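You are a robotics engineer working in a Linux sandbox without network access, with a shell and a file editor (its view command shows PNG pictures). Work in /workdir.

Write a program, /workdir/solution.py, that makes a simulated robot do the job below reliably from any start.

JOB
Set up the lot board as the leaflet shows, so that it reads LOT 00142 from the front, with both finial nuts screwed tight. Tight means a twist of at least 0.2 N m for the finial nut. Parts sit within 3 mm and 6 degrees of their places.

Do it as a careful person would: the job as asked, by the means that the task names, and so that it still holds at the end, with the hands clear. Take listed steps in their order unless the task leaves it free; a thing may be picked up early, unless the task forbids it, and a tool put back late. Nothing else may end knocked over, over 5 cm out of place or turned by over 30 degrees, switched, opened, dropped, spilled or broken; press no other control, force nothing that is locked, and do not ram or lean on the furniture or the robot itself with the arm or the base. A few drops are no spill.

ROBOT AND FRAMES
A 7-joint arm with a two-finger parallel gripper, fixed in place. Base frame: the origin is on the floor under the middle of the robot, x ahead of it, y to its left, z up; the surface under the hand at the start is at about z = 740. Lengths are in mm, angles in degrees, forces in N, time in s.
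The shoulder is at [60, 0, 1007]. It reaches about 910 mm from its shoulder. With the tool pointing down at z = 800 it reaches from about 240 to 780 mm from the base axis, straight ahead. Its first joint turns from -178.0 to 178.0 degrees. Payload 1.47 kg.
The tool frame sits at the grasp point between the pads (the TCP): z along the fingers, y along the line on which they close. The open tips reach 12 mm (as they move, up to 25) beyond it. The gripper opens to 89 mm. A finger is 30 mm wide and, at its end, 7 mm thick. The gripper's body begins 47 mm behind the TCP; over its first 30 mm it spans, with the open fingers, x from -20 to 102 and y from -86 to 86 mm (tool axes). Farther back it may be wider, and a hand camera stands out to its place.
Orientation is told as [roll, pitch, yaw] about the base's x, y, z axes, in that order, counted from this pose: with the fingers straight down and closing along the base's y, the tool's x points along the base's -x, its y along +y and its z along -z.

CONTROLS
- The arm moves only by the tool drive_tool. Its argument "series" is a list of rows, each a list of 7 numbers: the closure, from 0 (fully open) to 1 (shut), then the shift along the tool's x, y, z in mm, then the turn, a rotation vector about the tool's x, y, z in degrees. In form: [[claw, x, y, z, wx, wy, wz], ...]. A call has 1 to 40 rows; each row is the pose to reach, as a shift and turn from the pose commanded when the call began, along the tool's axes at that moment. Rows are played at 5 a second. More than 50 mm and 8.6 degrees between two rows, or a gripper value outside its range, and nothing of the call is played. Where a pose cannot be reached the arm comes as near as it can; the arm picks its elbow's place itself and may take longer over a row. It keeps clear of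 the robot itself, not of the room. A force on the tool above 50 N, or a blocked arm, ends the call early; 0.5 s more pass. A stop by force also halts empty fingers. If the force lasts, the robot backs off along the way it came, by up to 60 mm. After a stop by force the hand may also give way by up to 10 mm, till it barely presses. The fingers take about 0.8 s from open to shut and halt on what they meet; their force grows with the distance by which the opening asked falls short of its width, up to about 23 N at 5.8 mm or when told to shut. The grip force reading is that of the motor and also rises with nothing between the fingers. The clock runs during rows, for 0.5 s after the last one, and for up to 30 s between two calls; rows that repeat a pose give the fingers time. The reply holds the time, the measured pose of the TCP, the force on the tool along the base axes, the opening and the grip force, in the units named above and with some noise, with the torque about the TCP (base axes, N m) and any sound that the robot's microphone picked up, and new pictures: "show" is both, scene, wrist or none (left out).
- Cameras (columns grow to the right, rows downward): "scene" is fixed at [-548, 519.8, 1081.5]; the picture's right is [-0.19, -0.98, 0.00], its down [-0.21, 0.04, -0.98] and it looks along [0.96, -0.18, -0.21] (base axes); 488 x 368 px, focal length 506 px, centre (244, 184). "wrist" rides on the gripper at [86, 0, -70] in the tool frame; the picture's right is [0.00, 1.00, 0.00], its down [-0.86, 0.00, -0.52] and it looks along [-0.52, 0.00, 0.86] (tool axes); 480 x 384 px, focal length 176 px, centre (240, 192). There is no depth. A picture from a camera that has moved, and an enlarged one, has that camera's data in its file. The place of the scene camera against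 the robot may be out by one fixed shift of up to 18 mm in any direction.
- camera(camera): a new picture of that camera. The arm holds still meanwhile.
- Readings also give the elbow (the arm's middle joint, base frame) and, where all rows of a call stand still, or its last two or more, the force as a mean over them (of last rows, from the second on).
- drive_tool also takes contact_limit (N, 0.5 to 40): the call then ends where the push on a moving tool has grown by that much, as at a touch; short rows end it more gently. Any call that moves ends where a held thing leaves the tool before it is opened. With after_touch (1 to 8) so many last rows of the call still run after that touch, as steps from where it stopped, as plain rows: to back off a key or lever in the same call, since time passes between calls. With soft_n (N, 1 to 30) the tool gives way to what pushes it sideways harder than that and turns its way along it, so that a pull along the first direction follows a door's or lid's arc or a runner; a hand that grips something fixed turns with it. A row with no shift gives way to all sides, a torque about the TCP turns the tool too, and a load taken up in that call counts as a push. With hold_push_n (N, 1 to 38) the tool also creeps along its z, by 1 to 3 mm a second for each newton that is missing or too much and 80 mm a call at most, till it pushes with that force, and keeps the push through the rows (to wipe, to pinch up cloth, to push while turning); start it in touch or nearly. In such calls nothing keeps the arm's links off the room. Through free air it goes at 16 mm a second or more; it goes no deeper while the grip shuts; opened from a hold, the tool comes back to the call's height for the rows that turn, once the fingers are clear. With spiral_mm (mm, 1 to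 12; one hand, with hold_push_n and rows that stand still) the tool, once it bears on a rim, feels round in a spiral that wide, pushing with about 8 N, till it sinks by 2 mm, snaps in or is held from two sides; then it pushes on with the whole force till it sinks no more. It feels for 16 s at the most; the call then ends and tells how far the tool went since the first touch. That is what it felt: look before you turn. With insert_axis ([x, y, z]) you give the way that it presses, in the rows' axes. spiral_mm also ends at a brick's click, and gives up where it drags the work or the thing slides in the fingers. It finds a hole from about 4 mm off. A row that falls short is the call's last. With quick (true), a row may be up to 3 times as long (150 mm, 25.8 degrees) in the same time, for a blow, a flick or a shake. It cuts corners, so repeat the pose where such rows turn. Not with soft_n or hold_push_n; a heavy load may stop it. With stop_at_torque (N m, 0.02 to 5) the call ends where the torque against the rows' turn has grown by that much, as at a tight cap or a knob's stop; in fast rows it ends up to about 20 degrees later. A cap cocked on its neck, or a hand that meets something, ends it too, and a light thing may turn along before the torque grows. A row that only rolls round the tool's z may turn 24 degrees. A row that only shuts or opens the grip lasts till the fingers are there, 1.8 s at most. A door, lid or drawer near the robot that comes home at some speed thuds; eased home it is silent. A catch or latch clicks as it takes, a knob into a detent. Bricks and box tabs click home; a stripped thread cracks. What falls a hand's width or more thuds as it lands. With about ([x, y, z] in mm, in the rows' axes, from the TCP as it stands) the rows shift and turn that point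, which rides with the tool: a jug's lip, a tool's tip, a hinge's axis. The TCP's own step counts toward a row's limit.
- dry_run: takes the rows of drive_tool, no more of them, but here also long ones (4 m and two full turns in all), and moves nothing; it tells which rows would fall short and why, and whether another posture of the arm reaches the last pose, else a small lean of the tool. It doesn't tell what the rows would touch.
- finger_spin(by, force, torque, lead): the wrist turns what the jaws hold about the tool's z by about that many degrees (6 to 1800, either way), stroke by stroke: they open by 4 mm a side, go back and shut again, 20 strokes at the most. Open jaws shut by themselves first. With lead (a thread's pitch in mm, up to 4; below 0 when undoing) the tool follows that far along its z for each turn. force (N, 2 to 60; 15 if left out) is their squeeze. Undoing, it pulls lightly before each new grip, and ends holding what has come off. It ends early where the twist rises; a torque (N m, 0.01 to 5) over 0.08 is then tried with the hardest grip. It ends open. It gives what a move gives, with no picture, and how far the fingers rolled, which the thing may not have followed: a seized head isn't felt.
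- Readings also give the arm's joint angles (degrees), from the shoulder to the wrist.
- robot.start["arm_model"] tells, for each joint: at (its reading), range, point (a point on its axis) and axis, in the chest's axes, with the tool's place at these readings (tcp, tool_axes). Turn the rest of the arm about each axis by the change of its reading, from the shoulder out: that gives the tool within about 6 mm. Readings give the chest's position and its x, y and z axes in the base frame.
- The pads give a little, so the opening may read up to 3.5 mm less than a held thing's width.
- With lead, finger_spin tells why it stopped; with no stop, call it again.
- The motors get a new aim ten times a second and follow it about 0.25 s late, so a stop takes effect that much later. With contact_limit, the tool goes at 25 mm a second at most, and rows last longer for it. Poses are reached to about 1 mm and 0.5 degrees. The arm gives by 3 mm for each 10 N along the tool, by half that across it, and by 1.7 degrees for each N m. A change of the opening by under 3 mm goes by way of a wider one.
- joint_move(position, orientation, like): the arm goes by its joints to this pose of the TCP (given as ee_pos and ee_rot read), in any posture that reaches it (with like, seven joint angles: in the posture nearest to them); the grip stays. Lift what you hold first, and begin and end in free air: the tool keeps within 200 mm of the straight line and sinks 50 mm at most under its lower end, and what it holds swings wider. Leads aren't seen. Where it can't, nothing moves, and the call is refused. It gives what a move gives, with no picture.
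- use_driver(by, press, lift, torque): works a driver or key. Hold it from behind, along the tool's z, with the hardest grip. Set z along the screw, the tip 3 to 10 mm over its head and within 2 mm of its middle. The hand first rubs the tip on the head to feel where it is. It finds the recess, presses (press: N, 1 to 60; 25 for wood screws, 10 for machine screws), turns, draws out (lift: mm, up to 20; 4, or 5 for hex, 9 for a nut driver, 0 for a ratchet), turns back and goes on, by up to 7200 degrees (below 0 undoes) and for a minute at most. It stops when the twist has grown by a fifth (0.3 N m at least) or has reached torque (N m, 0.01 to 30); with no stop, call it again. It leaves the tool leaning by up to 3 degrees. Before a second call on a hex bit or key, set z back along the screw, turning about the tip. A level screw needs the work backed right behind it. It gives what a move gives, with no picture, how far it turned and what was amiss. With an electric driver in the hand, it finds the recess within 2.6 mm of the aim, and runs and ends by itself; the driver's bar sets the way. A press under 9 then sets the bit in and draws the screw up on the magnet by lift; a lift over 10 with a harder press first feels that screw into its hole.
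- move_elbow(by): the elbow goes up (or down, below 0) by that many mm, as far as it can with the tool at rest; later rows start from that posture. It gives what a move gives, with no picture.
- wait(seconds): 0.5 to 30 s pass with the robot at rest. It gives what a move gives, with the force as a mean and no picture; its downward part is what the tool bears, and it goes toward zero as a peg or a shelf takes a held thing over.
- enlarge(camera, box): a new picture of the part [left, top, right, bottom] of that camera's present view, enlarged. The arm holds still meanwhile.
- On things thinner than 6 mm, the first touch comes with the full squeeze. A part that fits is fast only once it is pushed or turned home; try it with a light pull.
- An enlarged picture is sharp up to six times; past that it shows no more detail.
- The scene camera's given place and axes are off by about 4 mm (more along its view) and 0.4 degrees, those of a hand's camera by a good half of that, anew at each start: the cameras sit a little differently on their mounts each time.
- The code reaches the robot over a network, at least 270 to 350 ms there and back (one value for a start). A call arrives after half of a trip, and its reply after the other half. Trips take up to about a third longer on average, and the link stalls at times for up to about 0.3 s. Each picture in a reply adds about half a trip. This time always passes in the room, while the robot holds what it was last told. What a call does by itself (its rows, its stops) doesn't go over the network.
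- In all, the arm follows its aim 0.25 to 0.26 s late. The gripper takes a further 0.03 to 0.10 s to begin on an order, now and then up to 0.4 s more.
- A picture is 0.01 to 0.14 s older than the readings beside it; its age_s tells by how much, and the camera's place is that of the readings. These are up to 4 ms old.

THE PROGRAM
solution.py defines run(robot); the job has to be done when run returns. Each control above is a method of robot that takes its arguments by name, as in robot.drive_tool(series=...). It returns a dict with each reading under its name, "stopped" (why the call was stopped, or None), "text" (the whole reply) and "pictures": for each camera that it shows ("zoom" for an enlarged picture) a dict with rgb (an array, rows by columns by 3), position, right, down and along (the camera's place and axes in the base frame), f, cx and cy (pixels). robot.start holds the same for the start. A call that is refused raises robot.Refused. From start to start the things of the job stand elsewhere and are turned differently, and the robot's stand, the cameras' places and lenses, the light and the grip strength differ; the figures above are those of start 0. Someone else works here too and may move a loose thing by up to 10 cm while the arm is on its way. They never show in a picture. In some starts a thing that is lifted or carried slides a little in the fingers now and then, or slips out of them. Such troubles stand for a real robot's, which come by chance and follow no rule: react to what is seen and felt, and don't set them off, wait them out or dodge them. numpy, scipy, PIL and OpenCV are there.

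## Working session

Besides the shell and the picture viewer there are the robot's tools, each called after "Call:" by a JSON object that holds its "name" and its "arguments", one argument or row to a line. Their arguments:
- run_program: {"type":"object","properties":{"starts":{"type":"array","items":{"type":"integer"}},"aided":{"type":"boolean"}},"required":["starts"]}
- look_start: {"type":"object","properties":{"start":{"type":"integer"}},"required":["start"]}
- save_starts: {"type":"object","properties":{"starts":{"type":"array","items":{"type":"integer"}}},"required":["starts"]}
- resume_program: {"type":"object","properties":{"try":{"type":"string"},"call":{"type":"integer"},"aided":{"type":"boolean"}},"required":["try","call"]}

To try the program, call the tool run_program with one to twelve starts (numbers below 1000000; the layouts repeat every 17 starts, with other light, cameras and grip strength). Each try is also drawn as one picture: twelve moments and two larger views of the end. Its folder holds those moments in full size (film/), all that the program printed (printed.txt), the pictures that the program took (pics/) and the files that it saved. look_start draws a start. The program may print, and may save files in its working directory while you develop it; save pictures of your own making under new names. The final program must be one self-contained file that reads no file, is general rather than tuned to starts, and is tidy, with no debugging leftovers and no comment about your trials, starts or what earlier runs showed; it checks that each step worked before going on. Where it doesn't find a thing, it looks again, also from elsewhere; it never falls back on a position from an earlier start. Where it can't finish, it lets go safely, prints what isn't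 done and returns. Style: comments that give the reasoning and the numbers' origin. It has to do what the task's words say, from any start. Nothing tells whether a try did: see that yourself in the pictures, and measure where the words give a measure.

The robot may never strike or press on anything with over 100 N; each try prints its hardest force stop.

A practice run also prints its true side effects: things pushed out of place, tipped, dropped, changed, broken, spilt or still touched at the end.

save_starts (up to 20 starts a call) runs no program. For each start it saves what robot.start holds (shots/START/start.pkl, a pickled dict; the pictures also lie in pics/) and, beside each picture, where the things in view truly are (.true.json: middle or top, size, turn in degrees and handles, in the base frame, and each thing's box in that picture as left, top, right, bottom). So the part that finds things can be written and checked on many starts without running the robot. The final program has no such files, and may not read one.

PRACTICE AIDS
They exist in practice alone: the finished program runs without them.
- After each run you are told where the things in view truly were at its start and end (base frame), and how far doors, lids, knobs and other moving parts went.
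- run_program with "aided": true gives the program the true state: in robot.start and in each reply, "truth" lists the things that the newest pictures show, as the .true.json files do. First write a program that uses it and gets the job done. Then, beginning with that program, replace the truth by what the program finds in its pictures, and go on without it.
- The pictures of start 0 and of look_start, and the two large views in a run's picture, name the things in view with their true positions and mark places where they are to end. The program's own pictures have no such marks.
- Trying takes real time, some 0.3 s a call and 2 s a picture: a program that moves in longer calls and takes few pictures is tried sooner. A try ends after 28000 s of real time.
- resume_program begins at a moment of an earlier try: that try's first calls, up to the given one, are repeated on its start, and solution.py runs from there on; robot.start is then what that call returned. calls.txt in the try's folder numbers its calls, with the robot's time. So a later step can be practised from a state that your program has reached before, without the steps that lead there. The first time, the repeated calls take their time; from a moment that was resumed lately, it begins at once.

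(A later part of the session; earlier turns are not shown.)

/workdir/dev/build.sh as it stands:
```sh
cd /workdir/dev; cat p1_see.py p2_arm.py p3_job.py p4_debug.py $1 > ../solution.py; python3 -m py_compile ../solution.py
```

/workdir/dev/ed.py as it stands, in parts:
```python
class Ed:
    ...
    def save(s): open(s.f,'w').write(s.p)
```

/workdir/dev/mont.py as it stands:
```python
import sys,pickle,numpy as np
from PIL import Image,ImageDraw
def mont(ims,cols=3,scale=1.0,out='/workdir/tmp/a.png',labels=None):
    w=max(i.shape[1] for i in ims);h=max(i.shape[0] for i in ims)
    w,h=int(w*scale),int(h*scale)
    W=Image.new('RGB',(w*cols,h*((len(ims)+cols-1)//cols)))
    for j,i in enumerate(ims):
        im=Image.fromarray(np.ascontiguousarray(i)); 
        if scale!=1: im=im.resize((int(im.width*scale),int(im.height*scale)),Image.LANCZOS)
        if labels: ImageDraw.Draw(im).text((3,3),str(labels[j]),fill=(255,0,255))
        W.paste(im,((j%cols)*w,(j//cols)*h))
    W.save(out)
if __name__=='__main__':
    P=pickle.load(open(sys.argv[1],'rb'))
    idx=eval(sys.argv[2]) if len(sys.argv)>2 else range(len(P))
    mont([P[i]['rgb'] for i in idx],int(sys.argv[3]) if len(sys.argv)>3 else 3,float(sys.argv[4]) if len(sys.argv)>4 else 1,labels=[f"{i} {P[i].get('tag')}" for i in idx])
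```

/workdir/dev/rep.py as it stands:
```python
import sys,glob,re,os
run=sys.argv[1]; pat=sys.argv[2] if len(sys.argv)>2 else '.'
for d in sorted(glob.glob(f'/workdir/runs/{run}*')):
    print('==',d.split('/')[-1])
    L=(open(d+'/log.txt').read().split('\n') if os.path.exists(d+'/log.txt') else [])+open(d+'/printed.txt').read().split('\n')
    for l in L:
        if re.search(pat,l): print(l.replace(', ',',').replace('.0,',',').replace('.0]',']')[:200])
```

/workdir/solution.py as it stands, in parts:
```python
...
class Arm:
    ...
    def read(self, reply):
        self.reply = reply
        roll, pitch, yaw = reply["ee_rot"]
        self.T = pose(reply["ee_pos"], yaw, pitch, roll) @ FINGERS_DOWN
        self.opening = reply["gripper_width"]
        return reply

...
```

```bash
cd /workdir; sh dev/build.sh; python3 -c "import ast;ast.parse(open('solution.py').read())"; nproc; cat dev/final.sh; cat dev/p4_debug.py; cat dev/fake.py | head -80
```

```text
2
cd /workdir/dev; cat p1_see.py p2_arm.py p3_job.py | grep -vE '^\s*note(_view)?\(' > ../solution.py; python3 -m py_compile ../solution.py


import re, pickle
DUMP = []

LOG = []


def note(*a):
    LOG.append(' '.join(str(np.round(np.asarray(x, float), 2).tolist() if isinstance(x, (np.ndarray, float, np.floating)) else x) for x in a))


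def tell(T):
    return np.r_[T[:3, 3], yaw_of(T)]



def true_off(arm, T, part):
    if not arm.truth:
        return None
    h = {TILE: 36, BAR: 14, NUT: 17}[part.shape]
    t = min((t for t in arm.truth if part.name.split()[0] in t['name'] and 'holder' not in t['name']), key=lambda t: np.linalg.norm(apply(inv(T), t['centre']) - [0, 0, h]), default=None)
    return None if t is None else np.r_[apply(inv(T), t['centre']) - [0, 0, h], wrap(t['yaw'] - yaw_of(T))]


def note_view(self, reply):
    self.truth = reply.get('truth')
    DUMP.append(dict(tool=self.T, opening=self.opening, mount=self.optics.mount.copy(), tint=self.optics.tint, truth=self.truth, in_hand=self.load.in_hand if self.load else None, load=self.load.name if self.load else None))


def logged(f):
    def g(robot):
        try:
            f(robot)
        finally:
            pickle.dump(DUMP, open('dump.pkl', 'wb'))
            open('log.txt', 'w').write('\n'.join(LOG))
    return g


run = logged(run)
"""planner stress test: made-up layouts, a kinematic robot, perfect sight. usage: fake.py first last"""
import sys,types,os,numpy as np,io,contextlib
os.environ['OMP_NUM_THREADS']='1'
src=''.join(open('/workdir/dev/'+f).read() for f in ('p1_see.py','p2_arm.py','p3_job.py'))
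src='\n'.join(l for l in src.split('\n') if not l.strip().startswith(('note(','note_view(')))
S=types.ModuleType('S'); exec(src,S.__dict__)
from scipy.spatial.transform import Rotation as Rot
def ring(T,x,y):
    b=S.box(x,y,0); xs=np.linspace(b[0,0],b[1,0],max(2,int((b[1,0]-b[0,0])/8))); ys=np.linspace(b[0,1],b[1,1],max(2,int((b[1,1]-b[0,1])/8)))
    return S.apply(T,S.lattice(xs,ys,[0]))[:,:2]
def layout(seed):
    from scipy.spatial import cKDTree
    r=np.random.default_rng(seed); U=r.uniform
    while True:
        ty=r.choice([45,45,45,0,-45]); wd=r.choice([440,490,540,590,640]); y0=510-wd; x0=U(-40,40)+(0 if wd<600 else -40)
        P=lambda x,y,yaw:S.pose(yaw=ty)@S.pose((x,y,740),yaw-90)
        fx=x0+U(470,590); fy=y0+U(-30,30)
        F=P(fx,fy,U(-18,18)+r.choice([0,0,180]) if r.random()<.8 else U(0,360))
        Lf=P(fx+U(80,220),fy+U(-150,90),U(-18,18)); used=[ring(F,165,48),ring(Lf,210,(0,190))]
        def free(p,g=22): return all(cKDTree(u).query(p)[0].min()>g for u in used)
        if cKDTree(used[0]).query(used[1])[0].min()<25: continue
        def put(gen,x,y,reach):
            for _ in range(60):
                T=gen(); p=ring(T,x,y); q=S.apply(S.pose(yaw=-ty),np.c_[p,p[:,0]*0])
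                if free(p) and q[:,1].min()>-wd+24 and q[:,0].min()>x0+255 and np.hypot(*(p-S.SHOULDER).T).max()<reach and np.hypot(*(p-S.SHOULDER).T).min()>240:
                    used.append(p); return T
        H4=put(lambda:P(x0+U(470,620),y0-U(270,380),U(-35,35)+180*r.integers(2)),116,25,765)
        H3=put(lambda:P(x0+U(460,630),y0+U(240,350),U(-38,38)+180*r.integers(2)),88,25,765)
        B=put(lambda:P(x0+(U(290,480) if r.random()<.85 else U(480,670)),y0+U(-260,60),U(-18,18)+180*r.integers(2)),156,11,720)
        N=[put(lambda:P(x0+U(300,560),y0+s*U(40,300),0),13,13,650) for s in (-1,1)]
        if any(t is None for t in (H4,H3,B,*N)): continue
        return dict(F=F,L=Lf,H=[H4,H3],B=B,N=N,wall=S.pose(yaw=ty)@S.pose((0,-wd,740),180),edge=P(x0+240,0,0),ty=ty,flip=r.integers(2))
MOUNT=np.eye(4); MOUNT[:3]=np.c_[[0,1,0],[-.8563,0,-.5166],[-.5166,0,.8563],[86,0,-70]]
class Robot:
    class Refused(Exception): pass
    def __init__(s,ty):
        s.T=S.hand(S.from_polar(400,ty,1000),ty+180); s.j7=0; s.w=88.5; s.job=None; s.bad={}; s.stage=''; s.width=0; s.skip=[]; s.start=s.reply()
    def flag(s,k,v):
        k=s.stage+' '+k
        if v<s.bad.get(k,1e9): s.bad[k]=round(float(v),1)
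    def reply(s):
        e=Rot.from_matrix((s.T@S.FINGERS_DOWN)[:3,:3]).as_euler('xyz',degrees=True)
        return {'ee_pos':s.T[:3,3].copy(),'ee_rot':e,'gripper_width':s.w,'joint angles':[S.polar(s.T)[1],0,0,100,0,90,s.j7],'stopped':None,'wrist_force':np.zeros(3),'ft_torque':np.zeros(3),'text':'torque asked for'}
    def drive_tool(s,series,**o):
        T0=s.T; prev=np.zeros(6)
        for row in series:
            d=np.array(row[1:])-prev; prev=np.array(row[1:])
            T=T0@S.nudge(prev); st=S.six_of(S.inv(s.T)@T)
            if np.linalg.norm(st[:3])>50 or np.linalg.norm(st[3:])>8.6: s.flag('row too long',0)
            s.T=T; s.w=max(88.5*(1-row[0]),s.width if row[0]==1 else 0); s.j7+=S.wrap(S.wrist_roll(T)-s.j7)
            if abs(s.j7)>168: s.flag('j7',-abs(s.j7))
            if S.stretch(T)>640: s.flag('far',-S.stretch(T))
            if S.stretch(T)<225: s.flag('near',S.stretch(T))
            j=s.job; hull=S.hand_hull(s.w); body=hull[hull[:,2]<-30]
            room=min(j.clearance(S.apply(T,body)),j.clearance(S.apply(T,hull),['frame','holders',j.bar,*j.nuts]))
            if room<4: s.flag('room',room)
            if j.arm.load and s.carrying:
                L=j.arm.load; p=S.apply(T@L.in_hand,S.lattice(*[np.linspace(a,b,n) for a,b,n in zip(*L.bounds,(16,2,2))]))
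                if j.clearance(p)<8: s.flag('load room',j.clearance(p))
        return s.reply()
    carrying=False
    def joint_move(s,position,orientation,like):
        s.T=S.pose(position,orientation[2])@S.FINGERS_DOWN; s.j7=0; return s.reply()
    def finger_spin(s,**k):
        for a in range(-75,76,15):
            room=s.job.clearance(S.apply(s.T@S.pose(yaw=a),S.hand_hull(38)),['frame',s.job.nut])
            if room<4: s.flag('spin room',room)
        s.w=38; return s.reply()
class V:
    screens=property(lambda s:[0]*9,lambda s,v:None)
    def shows(s,p): return np.ones(len(p),bool)
def play(seed):
    L=layout(seed); R=Robot(L['ty'])
    def learn(a): a.mounting=MOUNT; a.lens=np.array([176,240,192.])
    S.Arm.learn_camera=learn; S.Arm.picture=lambda a,area:V()
    def look(a,points=None,margin=0):
        if points is not None:
            p=np.asarray(points); share=a.would_show(a.T,p); who=sys._getframe(1).f_code.co_name
            if share<(.5 if len(p)>1 else 1) and who in('sight','read_board','find_tile','fetch_bar'): R.flag('sees '+who,share)
        return V()
```

```bash
cd /workdir/dev; (OMP_NUM_THREADS=1 nohup python3 fake.py 20 220 > ../tmp/fake1.txt 2>&1 &)
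```

```text
(no output)
```

Call:
{"name": "run_program", "arguments": {
  "starts": [129,114,115,116,117,118,119,120,121,122,123,124]
}}

```text
start 129: the program ran to its end; ended at 982 s after 325 calls; force stops 0; side effects: none; picture: runs/039_start129/film.png
truly, at the start (base frame, mm): lot board frame middle [345.0, 434.0, 809.0], turned -61.0 degrees; number zero tile middle [110.0, 660.0, 782.0], turned -69.0 degrees; number zero tile middle [631.0, 111.0, 782.0], turned -68.0 degrees; number one tile middle [569.0, 267.0, 782.0], turned -68.0 degrees; number four tile middle [90.0, 713.0, 782.0], turned -69.0 degrees; number two tile middle [590.0, 215.0, 782.0], turned -68.0 degrees; header bar middle [247.0, 329.0, 754.0], turned 138.0 degrees; finial nut middle [87.0, 539.0, 757.0], turned -12.0 degrees; finial nut middle [437.0, 167.0, 757.0], turned 157.0 degrees; number nine tile middle [610.0, 163.0, 782.0], turned -68.0 degrees; tile holder middle [600.0, 189.0, 752.0], turned -68.0 degrees; leaflet middle [464.0, 654.0, 873.0], turned -36.0 degrees
truly, at the end (base frame, mm): lot board frame middle [345.0, 434.0, 809.0], turned -61.0 degrees; number zero tile middle [321.0, 478.0, 800.0], turned -61.0 degrees; number zero tile middle [297.0, 522.0, 800.0], turned -61.0 degrees; number one tile middle [345.0, 435.0, 800.0], turned -61.0 degrees; number four tile middle [369.0, 391.0, 800.0], turned -61.0 degrees; number two tile middle [393.0, 346.0, 800.0], turned -61.0 degrees; header bar middle [345.0, 435.0, 852.0], turned -61.0 degrees; finial nut middle [277.0, 559.0, 883.0], turned 47.0 degrees; finial nut middle [413.0, 310.0, 883.0], turned -130.0 degrees
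Done: the board reads LOT 00142, and both finial nuts are tight.

start 114: the program ran to its end; ended at 959 s after 332 calls; force stops 0; side effects: none; picture: runs/039_start114/film.png
truly, at the start (base frame, mm): lot board frame middle [408.0, 355.0, 809.0], turned -41.0 degrees; number zero tile middle [225.0, 579.0, 782.0], turned -35.0 degrees; number zero tile middle [690.0, 94.0, 782.0], turned -50.0 degrees; number one tile middle [582.0, 222.0, 782.0], turned -50.0 degrees; number four tile middle [179.0, 611.0, 782.0], turned -35.0 degrees; number two tile middle [618.0, 179.0, 782.0], turned -50.0 degrees; header bar middle [387.0, 216.0, 754.0], turned -43.0 degrees; finial nut middle [156.0, 458.0, 757.0], turned 59.0 degrees; finial nut middle [587.0, 102.0, 757.0], turned 132.0 degrees; number nine tile middle [654.0, 136.0, 782.0], turned -50.0 degrees; tile holder middle [636.0, 158.0, 752.0], turned -50.0 degrees
truly, at the end (base frame, mm): lot board frame middle [408.0, 354.0, 809.0], turned -41.0 degrees; number zero tile middle [370.0, 387.0, 800.0], turned -41.0 degrees; number zero tile middle [332.0, 420.0, 800.0], turned -41.0 degrees; number one tile middle [408.0, 354.0, 800.0], turned -41.0 degrees; number four tile middle [445.0, 321.0, 800.0], turned -41.0 degrees; number two tile middle [483.0, 288.0, 800.0], turned -41.0 degrees; header bar middle [409.0, 354.0, 852.0], turned -41.0 degrees; finial nut middle [301.0, 448.0, 883.0], turned -72.0 degrees; finial nut middle [514.0, 261.0, 883.0], turned 30.0 degrees
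Done: the board reads LOT 00142, and both finial nuts are tight.

start 115: the program ran to its end; ended at 1009 s after 326 calls; force stops 0; side effects: none; picture: runs/039_start115/film.png
truly, at the start (base frame, mm): lot board frame middle [444.0, 278.0, 809.0], turned 147.0 degrees; number zero tile middle [270.0, 548.0, 782.0], turned -33.0 degrees; number zero tile middle [711.0, -67.0, 782.0], turned -64.0 degrees; number one tile middle [636.0, 83.0, 782.0], turned -64.0 degrees; number four tile middle [223.0, 579.0, 782.0], turned -33.0 degrees; number two tile middle [661.0, 33.0, 782.0], turned -64.0 degrees; header bar middle [370.0, 119.0, 754.0], turned -40.0 degrees; finial nut middle [193.0, 320.0, 757.0], turned -129.0 degrees; finial nut middle [513.0, -41.0, 757.0], turned 109.0 degrees; number seven tile middle [317.0, 517.0, 782.0], turned -33.0 degrees; tile holder middle [270.0, 548.0, 752.0], turned -33.0 degrees; leaflet middle [590.0, 411.0, 873.0], turned -46.0 degrees
truly, at the end (base frame, mm): lot board frame middle [444.0, 277.0, 809.0], turned 147.0 degrees; number zero tile middle [486.0, 250.0, 800.0], turned 147.0 degrees; number zero tile middle [528.0, 222.0, 800.0], turned 147.0 degrees; number one tile middle [444.0, 277.0, 800.0], turned 147.0 degrees; number four tile middle [401.0, 304.0, 800.0], turned 147.0 degrees; number two tile middle [360.0, 331.0, 800.0], turned 147.0 degrees; header bar middle [445.0, 277.0, 852.0], turned 147.0 degrees; finial nut middle [324.0, 354.0, 883.0], turned 108.0 degrees; finial nut middle [563.0, 200.0, 883.0], turned -119.0 degrees
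Done: the board reads LOT 00142, and both finial nuts are tight.

start 116: the program ran to its end; ended at 1074 s after 376 calls; force stops 0; side effects: none; picture: runs/039_start116/film.png
truly, at the start (base frame, mm): lot board frame middle [408.0, 433.0, 809.0], turned -52.0 degrees; number zero tile middle [200.0, 628.0, 782.0], turned -62.0 degrees; number zero tile middle [692.0, 107.0, 782.0], turned -65.0 degrees; number one tile middle [621.0, 259.0, 782.0], turned -65.0 degrees; number four tile middle [174.0, 677.0, 782.0], turned -62.0 degrees; number two tile middle [644.0, 209.0, 782.0], turned -65.0 degrees; header bar middle [347.0, 322.0, 754.0], turned 129.0 degrees; finial nut middle [148.0, 522.0, 757.0], turned 111.0 degrees; finial nut middle [476.0, 140.0, 757.0], turned 62.0 degrees; number seven tile middle [227.0, 578.0, 782.0], turned -62.0 degrees
truly, at the end (base frame, mm): lot board frame middle [408.0, 433.0, 809.0], turned -52.0 degrees; number zero tile middle [377.0, 472.0, 800.0], turned -52.0 degrees; number zero tile middle [347.0, 511.0, 800.0], turned -52.0 degrees; number one tile middle [408.0, 433.0, 800.0], turned -52.0 degrees; number four tile middle [438.0, 394.0, 800.0], turned -52.0 degrees; number two tile middle [470.0, 354.0, 800.0], turned -52.0 degrees; header bar middle [409.0, 433.0, 852.0], turned -52.0 degrees; finial nut middle [320.0, 545.0, 883.0], turned -46.0 degrees; finial nut middle [495.0, 321.0, 883.0], turned -98.0 degrees
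Trying again: the finial nut slipped out of the fingers.
Done: the board reads LOT 00142, and both finial nuts are tight.

start 117: the program ran to its end; ended at 1054 s after 338 calls; force stops 0; side effects: none; picture: runs/039_start117/film.png
truly, at the start (base frame, mm): lot board frame middle [440.0, 326.0, 809.0], turned -36.0 degrees; number zero tile middle [179.0, 481.0, 782.0], turned -28.0 degrees; number zero tile middle [727.0, -2.0, 782.0], turned -37.0 degrees; number one tile middle [593.0, 100.0, 782.0], turned -37.0 degrees; number four tile middle [129.0, 507.0, 782.0], turned -28.0 degrees; number two tile middle [637.0, 66.0, 782.0], turned -37.0 degrees; header bar middle [334.0, 209.0, 754.0], turned -62.0 degrees; finial nut middle [138.0, 321.0, 757.0], turned 149.0 degrees; finial nut middle [447.0, 31.0, 757.0], turned 165.0 degrees; number nine tile middle [682.0, 32.0, 782.0], turned -37.0 degrees; tile holder middle [660.0, 49.0, 752.0], turned -37.0 degrees; leaflet middle [649.0, 455.0, 873.0], turned -58.0 degrees; number seven tile middle [229.0, 455.0, 782.0], turned -28.0 degrees
truly, at the end (base frame, mm): lot board frame middle [440.0, 326.0, 809.0], turned -36.0 degrees; number zero tile middle [399.0, 355.0, 800.0], turned -36.0 degrees; number zero tile middle [358.0, 384.0, 800.0], turned -36.0 degrees; number one tile middle [439.0, 325.0, 800.0], turned -36.0 degrees; number four tile middle [480.0, 296.0, 800.0], turned -36.0 degrees; number two tile middle [521.0, 267.0, 800.0], turned -36.0 degrees; header bar middle [440.0, 326.0, 852.0], turned -35.0 degrees; finial nut middle [324.0, 409.0, 883.0], turned 25.0 degrees; finial nut middle [555.0, 243.0, 883.0], turned -67.0 degrees
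Trying again: the header bar has moved.
Done: the board reads LOT 00142, and both finial nuts are tight.

start 118: the program ran to its end; ended at 1153 s after 337 calls; force stops 0; side effects: none; picture: runs/039_start118/film.png
truly, at the start (base frame, mm): lot board frame middle [355.0, 469.0, 809.0], turned 132.0 degrees; number zero tile middle [172.0, 674.0, 782.0], turned -53.0 degrees; number zero tile middle [703.0, 216.0, 782.0], turned -15.0 degrees; number one tile middle [541.0, 260.0, 782.0], turned -15.0 degrees; number four tile middle [139.0, 719.0, 782.0], turned -53.0 degrees; number two tile middle [595.0, 245.0, 782.0], turned -15.0 degrees; header bar middle [267.0, 367.0, 754.0], turned -48.0 degrees; finial nut middle [97.0, 528.0, 757.0], turned 120.0 degrees; finial nut middle [482.0, 304.0, 757.0], turned 135.0 degrees; number seven tile middle [206.0, 629.0, 782.0], turned -53.0 degrees; tile holder middle [172.0, 674.0, 752.0], turned -53.0 degrees
truly, at the end (base frame, mm): lot board frame middle [355.0, 469.0, 809.0], turned 132.0 degrees; number zero tile middle [388.0, 432.0, 800.0], turned 132.0 degrees; number zero tile middle [422.0, 395.0, 800.0], turned 132.0 degrees; number one tile middle [355.0, 469.0, 800.0], turned 132.0 degrees; number four tile middle [321.0, 506.0, 800.0], turned 132.0 degrees; number two tile middle [287.0, 543.0, 800.0], turned 132.0 degrees; header bar middle [355.0, 469.0, 852.0], turned 132.0 degrees; finial nut middle [260.0, 574.0, 883.0], turned -41.0 degrees; finial nut middle [450.0, 363.0, 883.0], turned -61.0 degrees
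Done: the board reads LOT 00142, and both finial nuts are tight.

start 119: the program ran to its end; ended at 1045 s after 367 calls; force stops 0; side effects: none; picture: runs/039_start119/film.png
truly, at the start (base frame, mm): lot board frame middle [366.0, 342.0, 809.0], turned -50.0 degrees; number zero tile middle [120.0, 545.0, 782.0], turned -60.0 degrees; number zero tile middle [678.0, 37.0, 782.0], turned -39.0 degrees; number one tile middle [547.0, 143.0, 782.0], turned -39.0 degrees; number four tile middle [92.0, 593.0, 782.0], turned -60.0 degrees; number two tile middle [591.0, 108.0, 782.0], turned -39.0 degrees; header bar middle [310.0, 187.0, 754.0], turned 137.0 degrees; finial nut middle [170.0, 348.0, 757.0], turned 166.0 degrees; finial nut middle [516.0, 51.0, 757.0], turned 148.0 degrees; number nine tile middle [634.0, 73.0, 782.0], turned -39.0 degrees; tile holder middle [613.0, 90.0, 752.0], turned -39.0 degrees; leaflet middle [610.0, 371.0, 873.0], turned -43.0 degrees
truly, at the end (base frame, mm): lot board frame middle [365.0, 341.0, 809.0], turned -50.0 degrees; number zero tile middle [333.0, 379.0, 800.0], turned -50.0 degrees; number zero tile middle [301.0, 417.0, 800.0], turned -50.0 degrees; number one tile middle [364.0, 341.0, 800.0], turned -50.0 degrees; number four tile middle [397.0, 302.0, 800.0], turned -50.0 degrees; number two tile middle [428.0, 264.0, 800.0], turned -50.0 degrees; header bar middle [364.0, 340.0, 852.0], turned 130.0 degrees; finial nut middle [274.0, 450.0, 883.0], turned 27.0 degrees; finial nut middle [455.0, 232.0, 883.0], turned -163.0 degrees
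Trying again: the header bar slipped out of the fingers.
Done: the board reads LOT 00142, and both finial nuts are tight.

start 120: the program ran to its end; ended at 1014 s after 321 calls; force stops 0; side effects: none; picture: runs/039_start120/film.png
truly, at the start (base frame, mm): lot board frame middle [386.0, 422.0, 809.0], turned 157.0 degrees; number zero tile middle [161.0, 600.0, 782.0], turned -7.0 degrees; number zero tile middle [671.0, 118.0, 782.0], turned -73.0 degrees; number one tile middle [623.0, 279.0, 782.0], turned -73.0 degrees; number four tile middle [106.0, 607.0, 782.0], turned -7.0 degrees; number two tile middle [639.0, 225.0, 782.0], turned -73.0 degrees; header bar middle [390.0, 121.0, 754.0], turned -47.0 degrees; finial nut middle [148.0, 450.0, 757.0], turned 75.0 degrees; finial nut middle [447.0, 188.0, 757.0], turned 158.0 degrees; number nine tile middle [655.0, 171.0, 782.0], turned -73.0 degrees; tile holder middle [647.0, 198.0, 752.0], turned -73.0 degrees
truly, at the end (base frame, mm): lot board frame middle [385.0, 421.0, 809.0], turned 157.0 degrees; number zero tile middle [431.0, 401.0, 800.0], turned 157.0 degrees; number zero tile middle [478.0, 382.0, 800.0], turned 157.0 degrees; number one tile middle [386.0, 421.0, 800.0], turned 157.0 degrees; number four tile middle [339.0, 441.0, 800.0], turned 156.0 degrees; number two tile middle [293.0, 461.0, 800.0], turned 157.0 degrees; header bar middle [385.0, 422.0, 852.0], turned 157.0 degrees; finial nut middle [255.0, 477.0, 883.0], turned -23.0 degrees; finial nut middle [516.0, 365.0, 883.0], turned -90.0 degrees
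Done: the board reads LOT 00142, and both finial nuts are tight.

start 121: the program ran to its end; ended at 1217 s after 409 calls; force stops 0; side effects: none; picture: runs/039_start121/film.png
truly, at the start (base frame, mm): lot board frame middle [370.0, 277.0, 809.0], turned 66.0 degrees; number zero tile middle [225.0, 536.0, 782.0], turned -33.0 degrees; number zero tile middle [621.0, 56.0, 782.0], turned -43.0 degrees; number one tile middle [498.0, 170.0, 782.0], turned -43.0 degrees; number four tile middle [178.0, 567.0, 782.0], turned -33.0 degrees; number two tile middle [539.0, 132.0, 782.0], turned -43.0 degrees; header bar middle [521.0, -50.0, 754.0], turned -39.0 degrees; finial nut middle [205.0, 443.0, 757.0], turned -106.0 degrees; finial nut middle [487.0, 78.0, 757.0], turned 55.0 degrees; number seven tile middle [272.0, 506.0, 782.0], turned -33.0 degrees; tile holder middle [225.0, 536.0, 752.0], turned -33.0 degrees
truly, at the end (base frame, mm): lot board frame middle [369.0, 277.0, 809.0], turned 66.0 degrees; header bar middle [370.0, 277.0, 852.0], turned 66.0 degrees; finial nut middle [427.0, 407.0, 883.0], turned 102.0 degrees; finial nut middle [312.0, 148.0, 883.0], turned 48.0 degrees
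Trying again: the header bar has moved.
Trying again: the finial nut slipped out of the fingers.
Trying again: the finial nut slipped out of the fingers.
Done: the board reads LOT 00142, and both finial nuts are tight.

start 122: the program ran to its end; ended at 980 s after 330 calls; force stops 0; side effects: none; picture: runs/039_start122/film.png
truly, at the start (base frame, mm): lot board frame middle [356.0, 376.0, 809.0], turned -41.0 degrees; number zero tile middle [291.0, 623.0, 782.0], turned -49.0 degrees; number zero tile middle [657.0, 129.0, 782.0], turned -26.0 degrees; number one tile middle [505.0, 202.0, 782.0], turned -26.0 degrees; number four tile middle [255.0, 666.0, 782.0], turned -49.0 degrees; number two tile middle [556.0, 178.0, 782.0], turned -26.0 degrees; header bar middle [276.0, 279.0, 754.0], turned -52.0 degrees; finial nut middle [111.0, 414.0, 757.0], turned 115.0 degrees; finial nut middle [470.0, 90.0, 757.0], turned 137.0 degrees; number nine tile middle [606.0, 154.0, 782.0], turned -26.0 degrees; tile holder middle [581.0, 166.0, 752.0], turned -26.0 degrees
truly, at the end (base frame, mm): lot board frame middle [355.0, 375.0, 809.0], turned -41.0 degrees; number zero tile middle [317.0, 408.0, 800.0], turned -41.0 degrees; number zero tile middle [280.0, 441.0, 800.0], turned -41.0 degrees; number one tile middle [356.0, 375.0, 800.0], turned -41.0 degrees; number four tile middle [393.0, 343.0, 800.0], turned -41.0 degrees; number two tile middle [431.0, 310.0, 800.0], turned -41.0 degrees; header bar middle [355.0, 376.0, 852.0], turned -41.0 degrees; finial nut middle [248.0, 468.0, 883.0], turned -31.0 degrees; finial nut middle [463.0, 282.0, 883.0], turned -113.0 degrees
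Done: the board reads LOT 00142, and both finial nuts are tight.

start 123: the program ran to its end; ended at 1310 s after 333 calls; force stops 0; side effects: none; picture: runs/039_start123/film.png
truly, at the start (base frame, mm): lot board frame middle [465.0, 274.0, 809.0], turned -46.0 degrees; number zero tile middle [300.0, 553.0, 782.0], turned -56.0 degrees; number zero tile middle [754.0, -49.0, 782.0], turned -34.0 degrees; number one tile middle [615.0, 46.0, 782.0], turned -34.0 degrees; number four tile middle [269.0, 599.0, 782.0], turned -56.0 degrees; number two tile middle [662.0, 15.0, 782.0], turned -34.0 degrees; header bar middle [388.0, 155.0, 754.0], turned 153.0 degrees; finial nut middle [186.0, 375.0, 757.0], turned 150.0 degrees; finial nut middle [500.0, -49.0, 757.0], turned 170.0 degrees; number seven tile middle [332.0, 506.0, 782.0], turned -56.0 degrees; leaflet middle [589.0, 386.0, 873.0], turned -46.0 degrees; tile holder middle [300.0, 553.0, 752.0], turned -56.0 degrees
truly, at the end (base frame, mm): lot board frame middle [464.0, 274.0, 809.0], turned -46.0 degrees; number zero tile middle [429.0, 309.0, 800.0], turned -46.0 degrees; number zero tile middle [394.0, 345.0, 800.0], turned -46.0 degrees; number one tile middle [464.0, 274.0, 800.0], turned -46.0 degrees; number four tile middle [499.0, 238.0, 800.0], turned -46.0 degrees; number two tile middle [533.0, 202.0, 800.0], turned -46.0 degrees; header bar middle [464.0, 274.0, 852.0], turned -46.0 degrees; finial nut middle [365.0, 375.0, 883.0], turned 12.0 degrees; finial nut middle [563.0, 172.0, 883.0], turned -75.0 degrees
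Done: the board reads LOT 00142, and both finial nuts are tight.

start 124: the program ran to its end; ended at 614 s after 296 calls; force stops 0; side effects: none; picture: runs/039_start124/film.png
truly, at the start (base frame, mm): lot board frame middle [419.0, 316.0, 809.0], turned 141.0 degrees; number zero tile middle [206.0, 569.0, 782.0], turned -25.0 degrees; number zero tile middle [738.0, 41.0, 782.0], turned -35.0 degrees; number one tile middle [601.0, 139.0, 782.0], turned -35.0 degrees; number four tile middle [155.0, 592.0, 782.0], turned -25.0 degrees; number two tile middle [647.0, 106.0, 782.0], turned -35.0 degrees; header bar middle [544.0, 377.0, 754.0], turned -45.0 degrees; finial nut middle [347.0, 220.0, 757.0], turned -157.0 degrees; finial nut middle [479.0, 106.0, 757.0], turned -156.0 degrees; number seven tile middle [256.0, 545.0, 782.0], turned -25.0 degrees; tile holder middle [206.0, 569.0, 752.0], turned -25.0 degrees
truly, at the end (base frame, mm): lot board frame middle [419.0, 316.0, 809.0], turned 141.0 degrees; number zero tile middle [457.0, 284.0, 800.0], turned 141.0 degrees; number zero tile middle [496.0, 253.0, 800.0], turned 141.0 degrees; number one tile middle [419.0, 316.0, 800.0], turned 141.0 degrees; number four tile middle [380.0, 347.0, 800.0], turned 141.0 degrees; number two tile middle [341.0, 379.0, 800.0], turned 141.0 degrees; header bar middle [521.0, 386.0, 751.0], turned -48.0 degrees; finial nut middle [347.0, 220.0, 757.0], turned -157.0 degrees; finial nut middle [479.0, 106.0, 757.0], turned -156.0 degrees
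Trying again: the header bar slipped out of the fingers.
Trying again: the header bar slipped out of the fingers.
Trying again: the header bar isn't where it was.
Trying again: the header bar isn't where it was.
Trying again: the header bar isn't where it was.
Trying again: the header bar isn't where it was.
Trying again: the header bar isn't where it was.
Trying again: the header bar isn't where it was.
Stopped: the step has failed eight times. Not done: the header bar, the left finial nut, the right finial nut.
```

View /workdir/runs/039_start119/film.png

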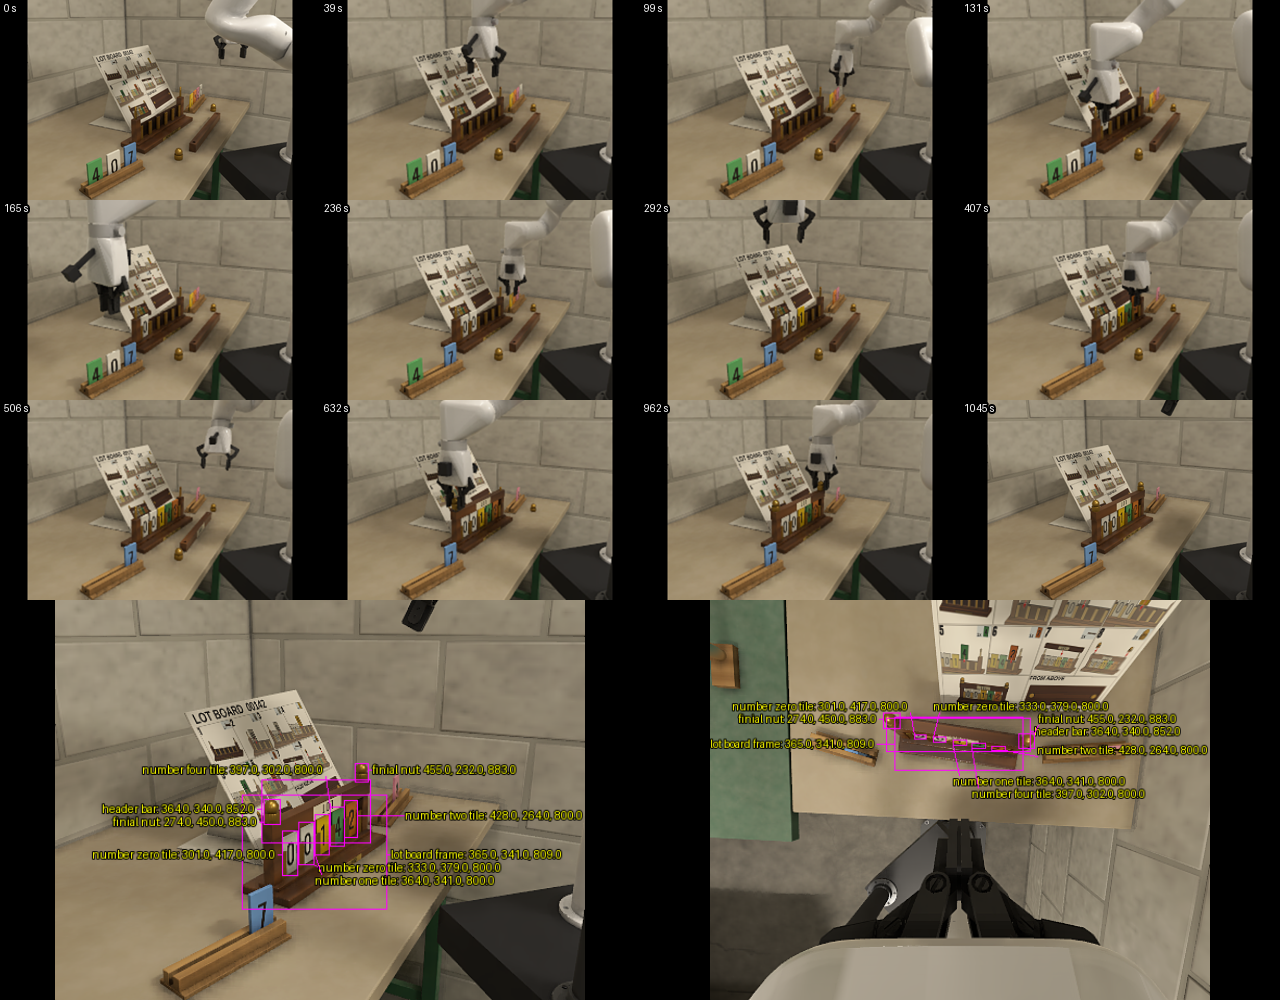

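```bash
cd /workdir; python3 dev/rep.py 039_start119 'bar|paler|DROP|TROUBLE|holes|sight|found' | cut -c1-220; echo; python3 dev/rep.py 039_start124 'bar|paler|DROP|TROUBLE|holes|sight|found' | cut -c1-220; cat tmp/fake1.txt | tail -50
```

```text
== 039_start119
survey 4 frame [364.17,341.85,740,-50.13] bar [308.69,186.66,740,137.27] nuts [514.91,51.71,740,-0] [169.91,348.71,740,-0] leaflet [544.91,300.71,740,-42]
  measure header bar [309.74,185.26,740,137.4] 0.65 0.99 [-1.72,0.32,0.13] true None
paler 0.59 True
  grip header bar 31.99 -0.87 47.71 53.6 roll -98.55 96.58
  sight stud_centre [0.46,2.12]
  sight stud_centre [0.23,-0.16]
  sight hole_centre [0.6,0.2]
  sight hole_centre [0.5,-1.2]
  holes 283.9 [0.55,-0.5,-0.28] true None
DROP 472.4 [301.6,195.3,950.2,-43.35]
TROUBLE the header bar slipped out of the fingers [301.6,195.3,950.2,-43.35] 472.4
found again header bar
  measure header bar [323.27,213.85,740,138.53] 0.8 1.0 [0.63,-0.21,-0.05] true None
paler -0.05 True
  grip header bar 31.99 -0.87 48.56 28.22 roll -97.35 -79.92
  sight stud_centre [-0.05,-0.2]
  sight stud_centre [0.06,-0.11]
  sight hole_centre [-0.6,1.2]
  sight hole_centre [-0.7,-0.7]
  holes 283.91 [-0.65,0.25,-0.38] true None
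  held header bar 1.13 0.68 far -3.89 0.33 22.2 true None
  sight stud_centre [-0.03,0.31]
  sight stud_centre [0.66,-0.22]
Trying again: the header bar slipped out of the fingers.

== 039_start124
survey 3 frame [420.83,316.44,740,140.9] bar [547.87,377.39,740,134.45] nuts [481.72,105.76,740,-0] [349.72,219.76,740,-0] leaflet [535.72,492.76,740,-36]
  measure header bar [545.1,376.34,740,134.39] 0.69 0.98 [1.19,2.72,-0.06] true None
paler 0.57 False
  grip header bar 31.99 -0.87 47.48 43.51 roll -95.42 79.08
  sight stud_centre [0.22,-0.44]
  sight stud_centre [0.22,0.05]
  sight hole_centre [-0.3,-0.4]
  sight hole_centre [-0.2,-0.1]
  holes 284.1 [-0.25,-0.25,0.06] true None
DROP 471.9 [534.1,385.5,950.2,-45.65]
TROUBLE the header bar slipped out of the fingers [534.1,385.5,950.2,-45.65] 471.9
found again header bar
  measure header bar [544.85,376.08,740,133.09] 0.65 0.97 [1.46,0.2,-0.08] true None
paler 0.63 False
  grip header bar 31.99 -0.87 47.46 42.01 roll -94.12 79.01
  sight stud_centre [0.19,-0.29]
  sight stud_centre [0.03,-0.08]
  sight hole_centre [-0.1,-0.2]
  sight hole_centre [-0.3,-0.3]
  holes 283.8 [-0.2,-0.25,-0.02] true None
DROP 538.6 [536.5,384.2,949.6,-46.7]
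TROUBLE the header bar slipped out of the fingers [536.5,384.2,949.6,-46.7] 538.6
found again header bar
  measure header bar [519.67,378.45,740,132.06] 0.2 0.7 [-2.78,4.5,-0.01] true None
TROUBLE the header bar isn't where it was [389.2,259.2,949.1,-135.23] 553.4
found again header bar
  measure header bar [519.84,378.72,740,132.05] 0.2 0.72 [-2.28,4.14,-0.1] true None
TROUBLE the header bar isn't where it was [390,260.7,950.6,-134.64] 564.4
found again header bar
  measure header bar [521.88,393.02,740,132.05] 0.2 0.44 [6.29,-6.6,0.01] true None
TROUBLE the header bar isn't where it was [389.2,260.6,949.7,-135] 575.6
found again header bar
  measure header bar [520.08,378.6,740,132.03] 0.2 0.7 [-2.56,3.86,-0.05] true None
TROUBLE the header bar isn't where it was [392.2,261.4,950.5,-134.74] 586.9
found again header bar
  measure header bar [519.87,378.93,740,132.04] 0.2 0.69 [-2.71,3.91,-0.06] true None
TROUBLE the header bar isn't where it was [388.9,260.2,950.5,-135.07] 597.9
found again header bar
  measure header bar [521.83,392.92,740,132.09] 0.2 0.45 [7.21,-7,-0.02] true None
TROUBLE the header bar isn't where it was [389.5,261.4,949.7,-134.67] 608.9
Trying again: the header bar slipped out of the fingers.
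Trying again: the header bar slipped out of the fingers.
Trying again: the header bar isn't where it was.
Trying again: the header bar isn't where it was.
Trying again: the header bar isn't where it was.
Trying again: the header bar isn't where it was.
Trying again: the header bar isn't where it was.
Trying again: the header bar isn't where it was.
Stopped: the step has failed eight times. Not done: the header bar,the left finial nut,the right finial nut.
22 {'bar near': 199.0}
23 {'bar near': 192.9}
25 {'bar near': 188.2}
27 {'bar near': 222.4}
38 {'tile3 room': 1.7}
39 {'bar near': 213.0}
45 {'tile0 room': 2.5, 'bar near': 224.7}
47 {'bar near': 216.4}
55 {'tile0 room': 2.5}
60 {'bar near': 206.2}
63 {'tile3 room': 1.7, 'bar near': 198.0}
65 {'tile0 room': 2.5, 'bar near': 191.3}
70 {'bar near': 182.5}
71 {'bar near': 213.8}
74 {'tile3 room': 1.7}
75 {'bar near': 213.6, 'bar j7': -177.7, 'nut-142 j7': -177.5, 'nut142 j7': -177.5}
79 {'bar near': 211.5}
80 {'bar near': 178.4}
83 {'bar near': 224.3}
89 {'tile4 room': 2.5}
96 {'tile4 room': 2.5}
115 {'bar near': 220.3}
120 {'bar near': 171.7}
128 {'bar near': 211.0}
136 {'bar near': 170.7}
137 {'bar near': 187.5}
140 {'bar near': 212.3}
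141 {'tile0 room': 2.5, 'tile3 room': 1.7}
142 {'bar near': 195.8}
144 {'bar near': 204.4}
148 {'bar near': 199.5}
149 {'bar near': 200.7}
152 {'bar near': 178.0}
153 {'bar near': 205.2}
163 {'bar near': 211.2}
171 {'bar near': 215.7}
173 {'bar near': 203.7}
174 {'tile3 room': 1.7, 'bar near': 215.1}
175 {'bar near': 220.3}
176 {'bar near': 204.2}
178 {'bar near': 208.6}
179 {'tile0 room': 2.5}
187 {'bar near': 219.8}
197 {'bar near': 220.8}
201 {'bar near': 214.8}
205 {'tile0 room': 2.5}
208 {'bar near': 207.2}
209 {'bar near': 216.0}
219 {'bar near': 222.6}
49 of 200 flagged
```

```bash
cd /workdir; ls runs/039_start119/film runs/039_start119; ls runs/039_start119/pics | grep png | tail -45 | tr '\n' ' '; cat dev/util.py
```

```text
runs/039_start119:
calls.txt
dump.pkl
film
film.png
log.txt
pics
printed.txt
solution.py

runs/039_start119/film:
00_0s.png
01_39s.png
02_99s.png
03_131s.png
04_165s.png
05_236s.png
06_292s.png
07_407s.png
08_506s.png
09_632s.png
10_962s.png
11_1045s.png
201_zoom.png 213_zoom.png 214_zoom.png 231_zoom.png 234_zoom.png 235_zoom.png 236_zoom.png 237_zoom.png 240_zoom.png 242_zoom.png 245_zoom.png 247_zoom.png 252_zoom.png 253_zoom.png 263_zoom.png 265_zoom.png 267_zoom.png 268_zoom.png 269_zoom.png 270_zoom.png 272_zoom.png 274_zoom.png 276_zoom.png 279_zoom.png 283_zoom.png 284_zoom.png 296_zoom.png 297_zoom.png 298_zoom.png 299_zoom.png 319_zoom.png 322_zoom.png 327_zoom.png 332_zoom.png 336_zoom.png 337_zoom.png 338_zoom.png 368_zoom.png 371_zoom.png 375_zoom.png 383_zoom.png 387_zoom.png 388_zoom.png 389_zoom.png 416_zoom.png import glob,json,os,pickle,numpy as np
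from PIL import Image
from mont import mont
def load(run,skip_scene=True):
    out=[]
    d=(glob.glob(f'/workdir/runs/{run}') or glob.glob(f'/workdir/runs/{run}*'))[0]
    for f in sorted(glob.glob(d+'/pics/*.png'),key=lambda f:int(os.path.basename(f).split('_')[0])):
        if skip_scene and 'scene' in f: continue
        c=json.load(open(f[:-4]+'.json'))
        for k in ('position','right','down','along'): c[k]=np.array(c[k],float)
        c['rgb']=np.array(Image.open(f).convert('RGB')); c['tag']=os.path.basename(f)[:-4]
        out.append(c)
    return out
import cv2
from scipy.spatial.transform import Rotation as Rot
def Rz(a): return Rot.from_euler('z',a,degrees=True).as_matrix()
def proj(c,P):
    d=np.asarray(P,float)-c['position']; z=d@c['along']
    return np.stack([c['cx']+c['f']*(d@c['right'])/z,c['cy']+c['f']*(d@c['down'])/z],-1)
def ortho(c,o,ax,ay,xr,yr,s,grid=10):
    xs=np.arange(xr[0],xr[1],1/s); ys=np.arange(yr[1],yr[0],-1/s)
    P=o+xs[None,:,None]*ax+ys[:,None,None]*ay
    uv=proj(c,P).astype(np.float32)-0.5
    im=cv2.remap(c['rgb'],uv[...,0],uv[...,1],cv2.INTER_CUBIC)
    im=(255*(im/255.)**0.7).astype(np.uint8)
    for x in range(int(np.ceil(xr[0]/grid))*grid,int(xr[1]),grid):
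        u=int((x-xr[0])*s); im[::6,u]=(0,255,255); cv2.putText(im,str(x),(u+1,10),0,0.35,(0,255,0))
    for y in range(int(np.ceil(yr[0]/grid))*grid,int(yr[1]),grid):
        v=min(int((yr[1]-y)*s),im.shape[0]-1); im[v,::6]=(0,255,255); cv2.putText(im,str(y),(1,v-1),0,0.35,(0,255,0))
    return im
def truth(start):
    T={}
    for c in ('scene','wrist'):
        for t in json.load(open(f'/workdir/shots/{start%17}/pics/000_{c}.true.json'))['things']:
            T[(t['name'],tuple(t['centre']))]=t
    out={}
    for t in T.values(): out.setdefault(t['name'].replace('number ','').replace(' tile','').replace('lot board ','').replace('finial ','').replace(' bar',''),[]).append((np.array(t['centre']),t['yaw']))
    return out
SURV=[(s,f'008_start{s}/') for s in (0,1,2)]+[(s,f'009_start{s}/') for s in (20,21,22,23,24,25,26,27,28,30,32,33)]
def views_of(S,pics,optics=None,opening=89):
    optics=optics or S.Optics()
    MOUNT=np.eye(4); MOUNT[:3]=np.c_[[0,1,0],[-.8563,0,-.5166],[-.5166,0,.8563],[86,0,-70]]
    V=[]
    for c in pics:
        v=S.View(c,np.eye(4),opening,optics); v=S.View(c,v.given@np.linalg.inv(MOUNT),opening,optics); v.rgb=c['rgb']; V.append(v)
    return V
def draw(S,v,items):
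    im=(255*(v.rgb/255.)**.8).astype(np.uint8)
    for shape,T in items:
        P,_=shape.outline(S.apply(S.inv(T),v.eye())); W=S.apply(T,P); W=W[v.shows(W)]
        for u,w in v.project(W)[0]: im[int(w),int(u)]=(0,255,255); im[int(w)-1,int(u)]=(0,0,255)
    return im
def run_views(S,run):
    """all zoom views of a run with the dumped tool poses"""
    d=glob.glob(f'/workdir/runs/{run}*')[0]
    D=pickle.load(open(glob.glob(d+'/**/dump.pkl',recursive=True)[0],'rb'))
    P=[c for c in load(os.path.basename(d)) if 'zoom' in c['tag']]
    o=S.Optics(); o.mount=D[-1]['mount'].copy(); o.tint=D[-1]['tint']
    V=[]
    for c,e in zip(P,D):
        v=S.View(c,e['tool'],e['opening'],o); v.rgb=c['rgb']; v.tag=c['tag']; v.e=e; V.append(v)
    return V
def recal(S,run):
    V=run_views(S,run); s=int(run.split('start')[1].strip('/')); T=truth(s); F=S.pose((*T['frame'][0][0][:2],740),T['frame'][0][1])
    n=[i for i,v in enumerate(V) if abs(v.tool[2,3]-1170)>3 and abs(v.tool[2,3]-1200)>3][0]
    V[0].optics.mount=np.zeros(6)
    F,sup=S.fit(V[n:n+8],S.frame_shape(),F,reaches=(6,5,4,3,2,1.5,1),calibrate=True)
    return V,F,T,n+8
```

```bash
cd /workdir; cat dev/mont.py; python3 - <<'E'
from PIL import Image
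d='runs/039_start119/'
fs=[d+'film/08_506s.png',d+'film/11_1045s.png']+[d+f'pics/{n}_zoom.png' for n in (237,263,267,268,269,270,272)]
ims=[Image.open(f).convert('RGB') for f in fs]
print([i.size for i in ims])
W=Image.new('RGB',(1470,1160))
for k,i in enumerate(ims): W.paste(i,(490*(k%3),386*(k//3)))
W.save('tmp/a.png')
E
```

```text
import sys,pickle,numpy as np
from PIL import Image,ImageDraw
def mont(ims,cols=3,scale=1.0,out='/workdir/tmp/a.png',labels=None):
    w=max(i.shape[1] for i in ims);h=max(i.shape[0] for i in ims)
    w,h=int(w*scale),int(h*scale)
    W=Image.new('RGB',(w*cols,h*((len(ims)+cols-1)//cols)))
    for j,i in enumerate(ims):
        im=Image.fromarray(np.ascontiguousarray(i)); 
        if scale!=1: im=im.resize((int(im.width*scale),int(im.height*scale)),Image.LANCZOS)
        if labels: ImageDraw.Draw(im).text((3,3),str(labels[j]),fill=(255,0,255))
        W.paste(im,((j%cols)*w,(j//cols)*h))
    W.save(out)
if __name__=='__main__':
    P=pickle.load(open(sys.argv[1],'rb'))
    idx=eval(sys.argv[2]) if len(sys.argv)>2 else range(len(P))
    mont([P[i]['rgb'] for i in idx],int(sys.argv[3]) if len(sys.argv)>3 else 3,float(sys.argv[4]) if len(sys.argv)>4 else 1,labels=[f"{i} {P[i].get('tag')}" for i in idx])
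[(640, 400), (640, 400), (480, 384), (480, 384), (480, 384), (480, 384), (480, 384), (480, 384), (480, 384)]
```

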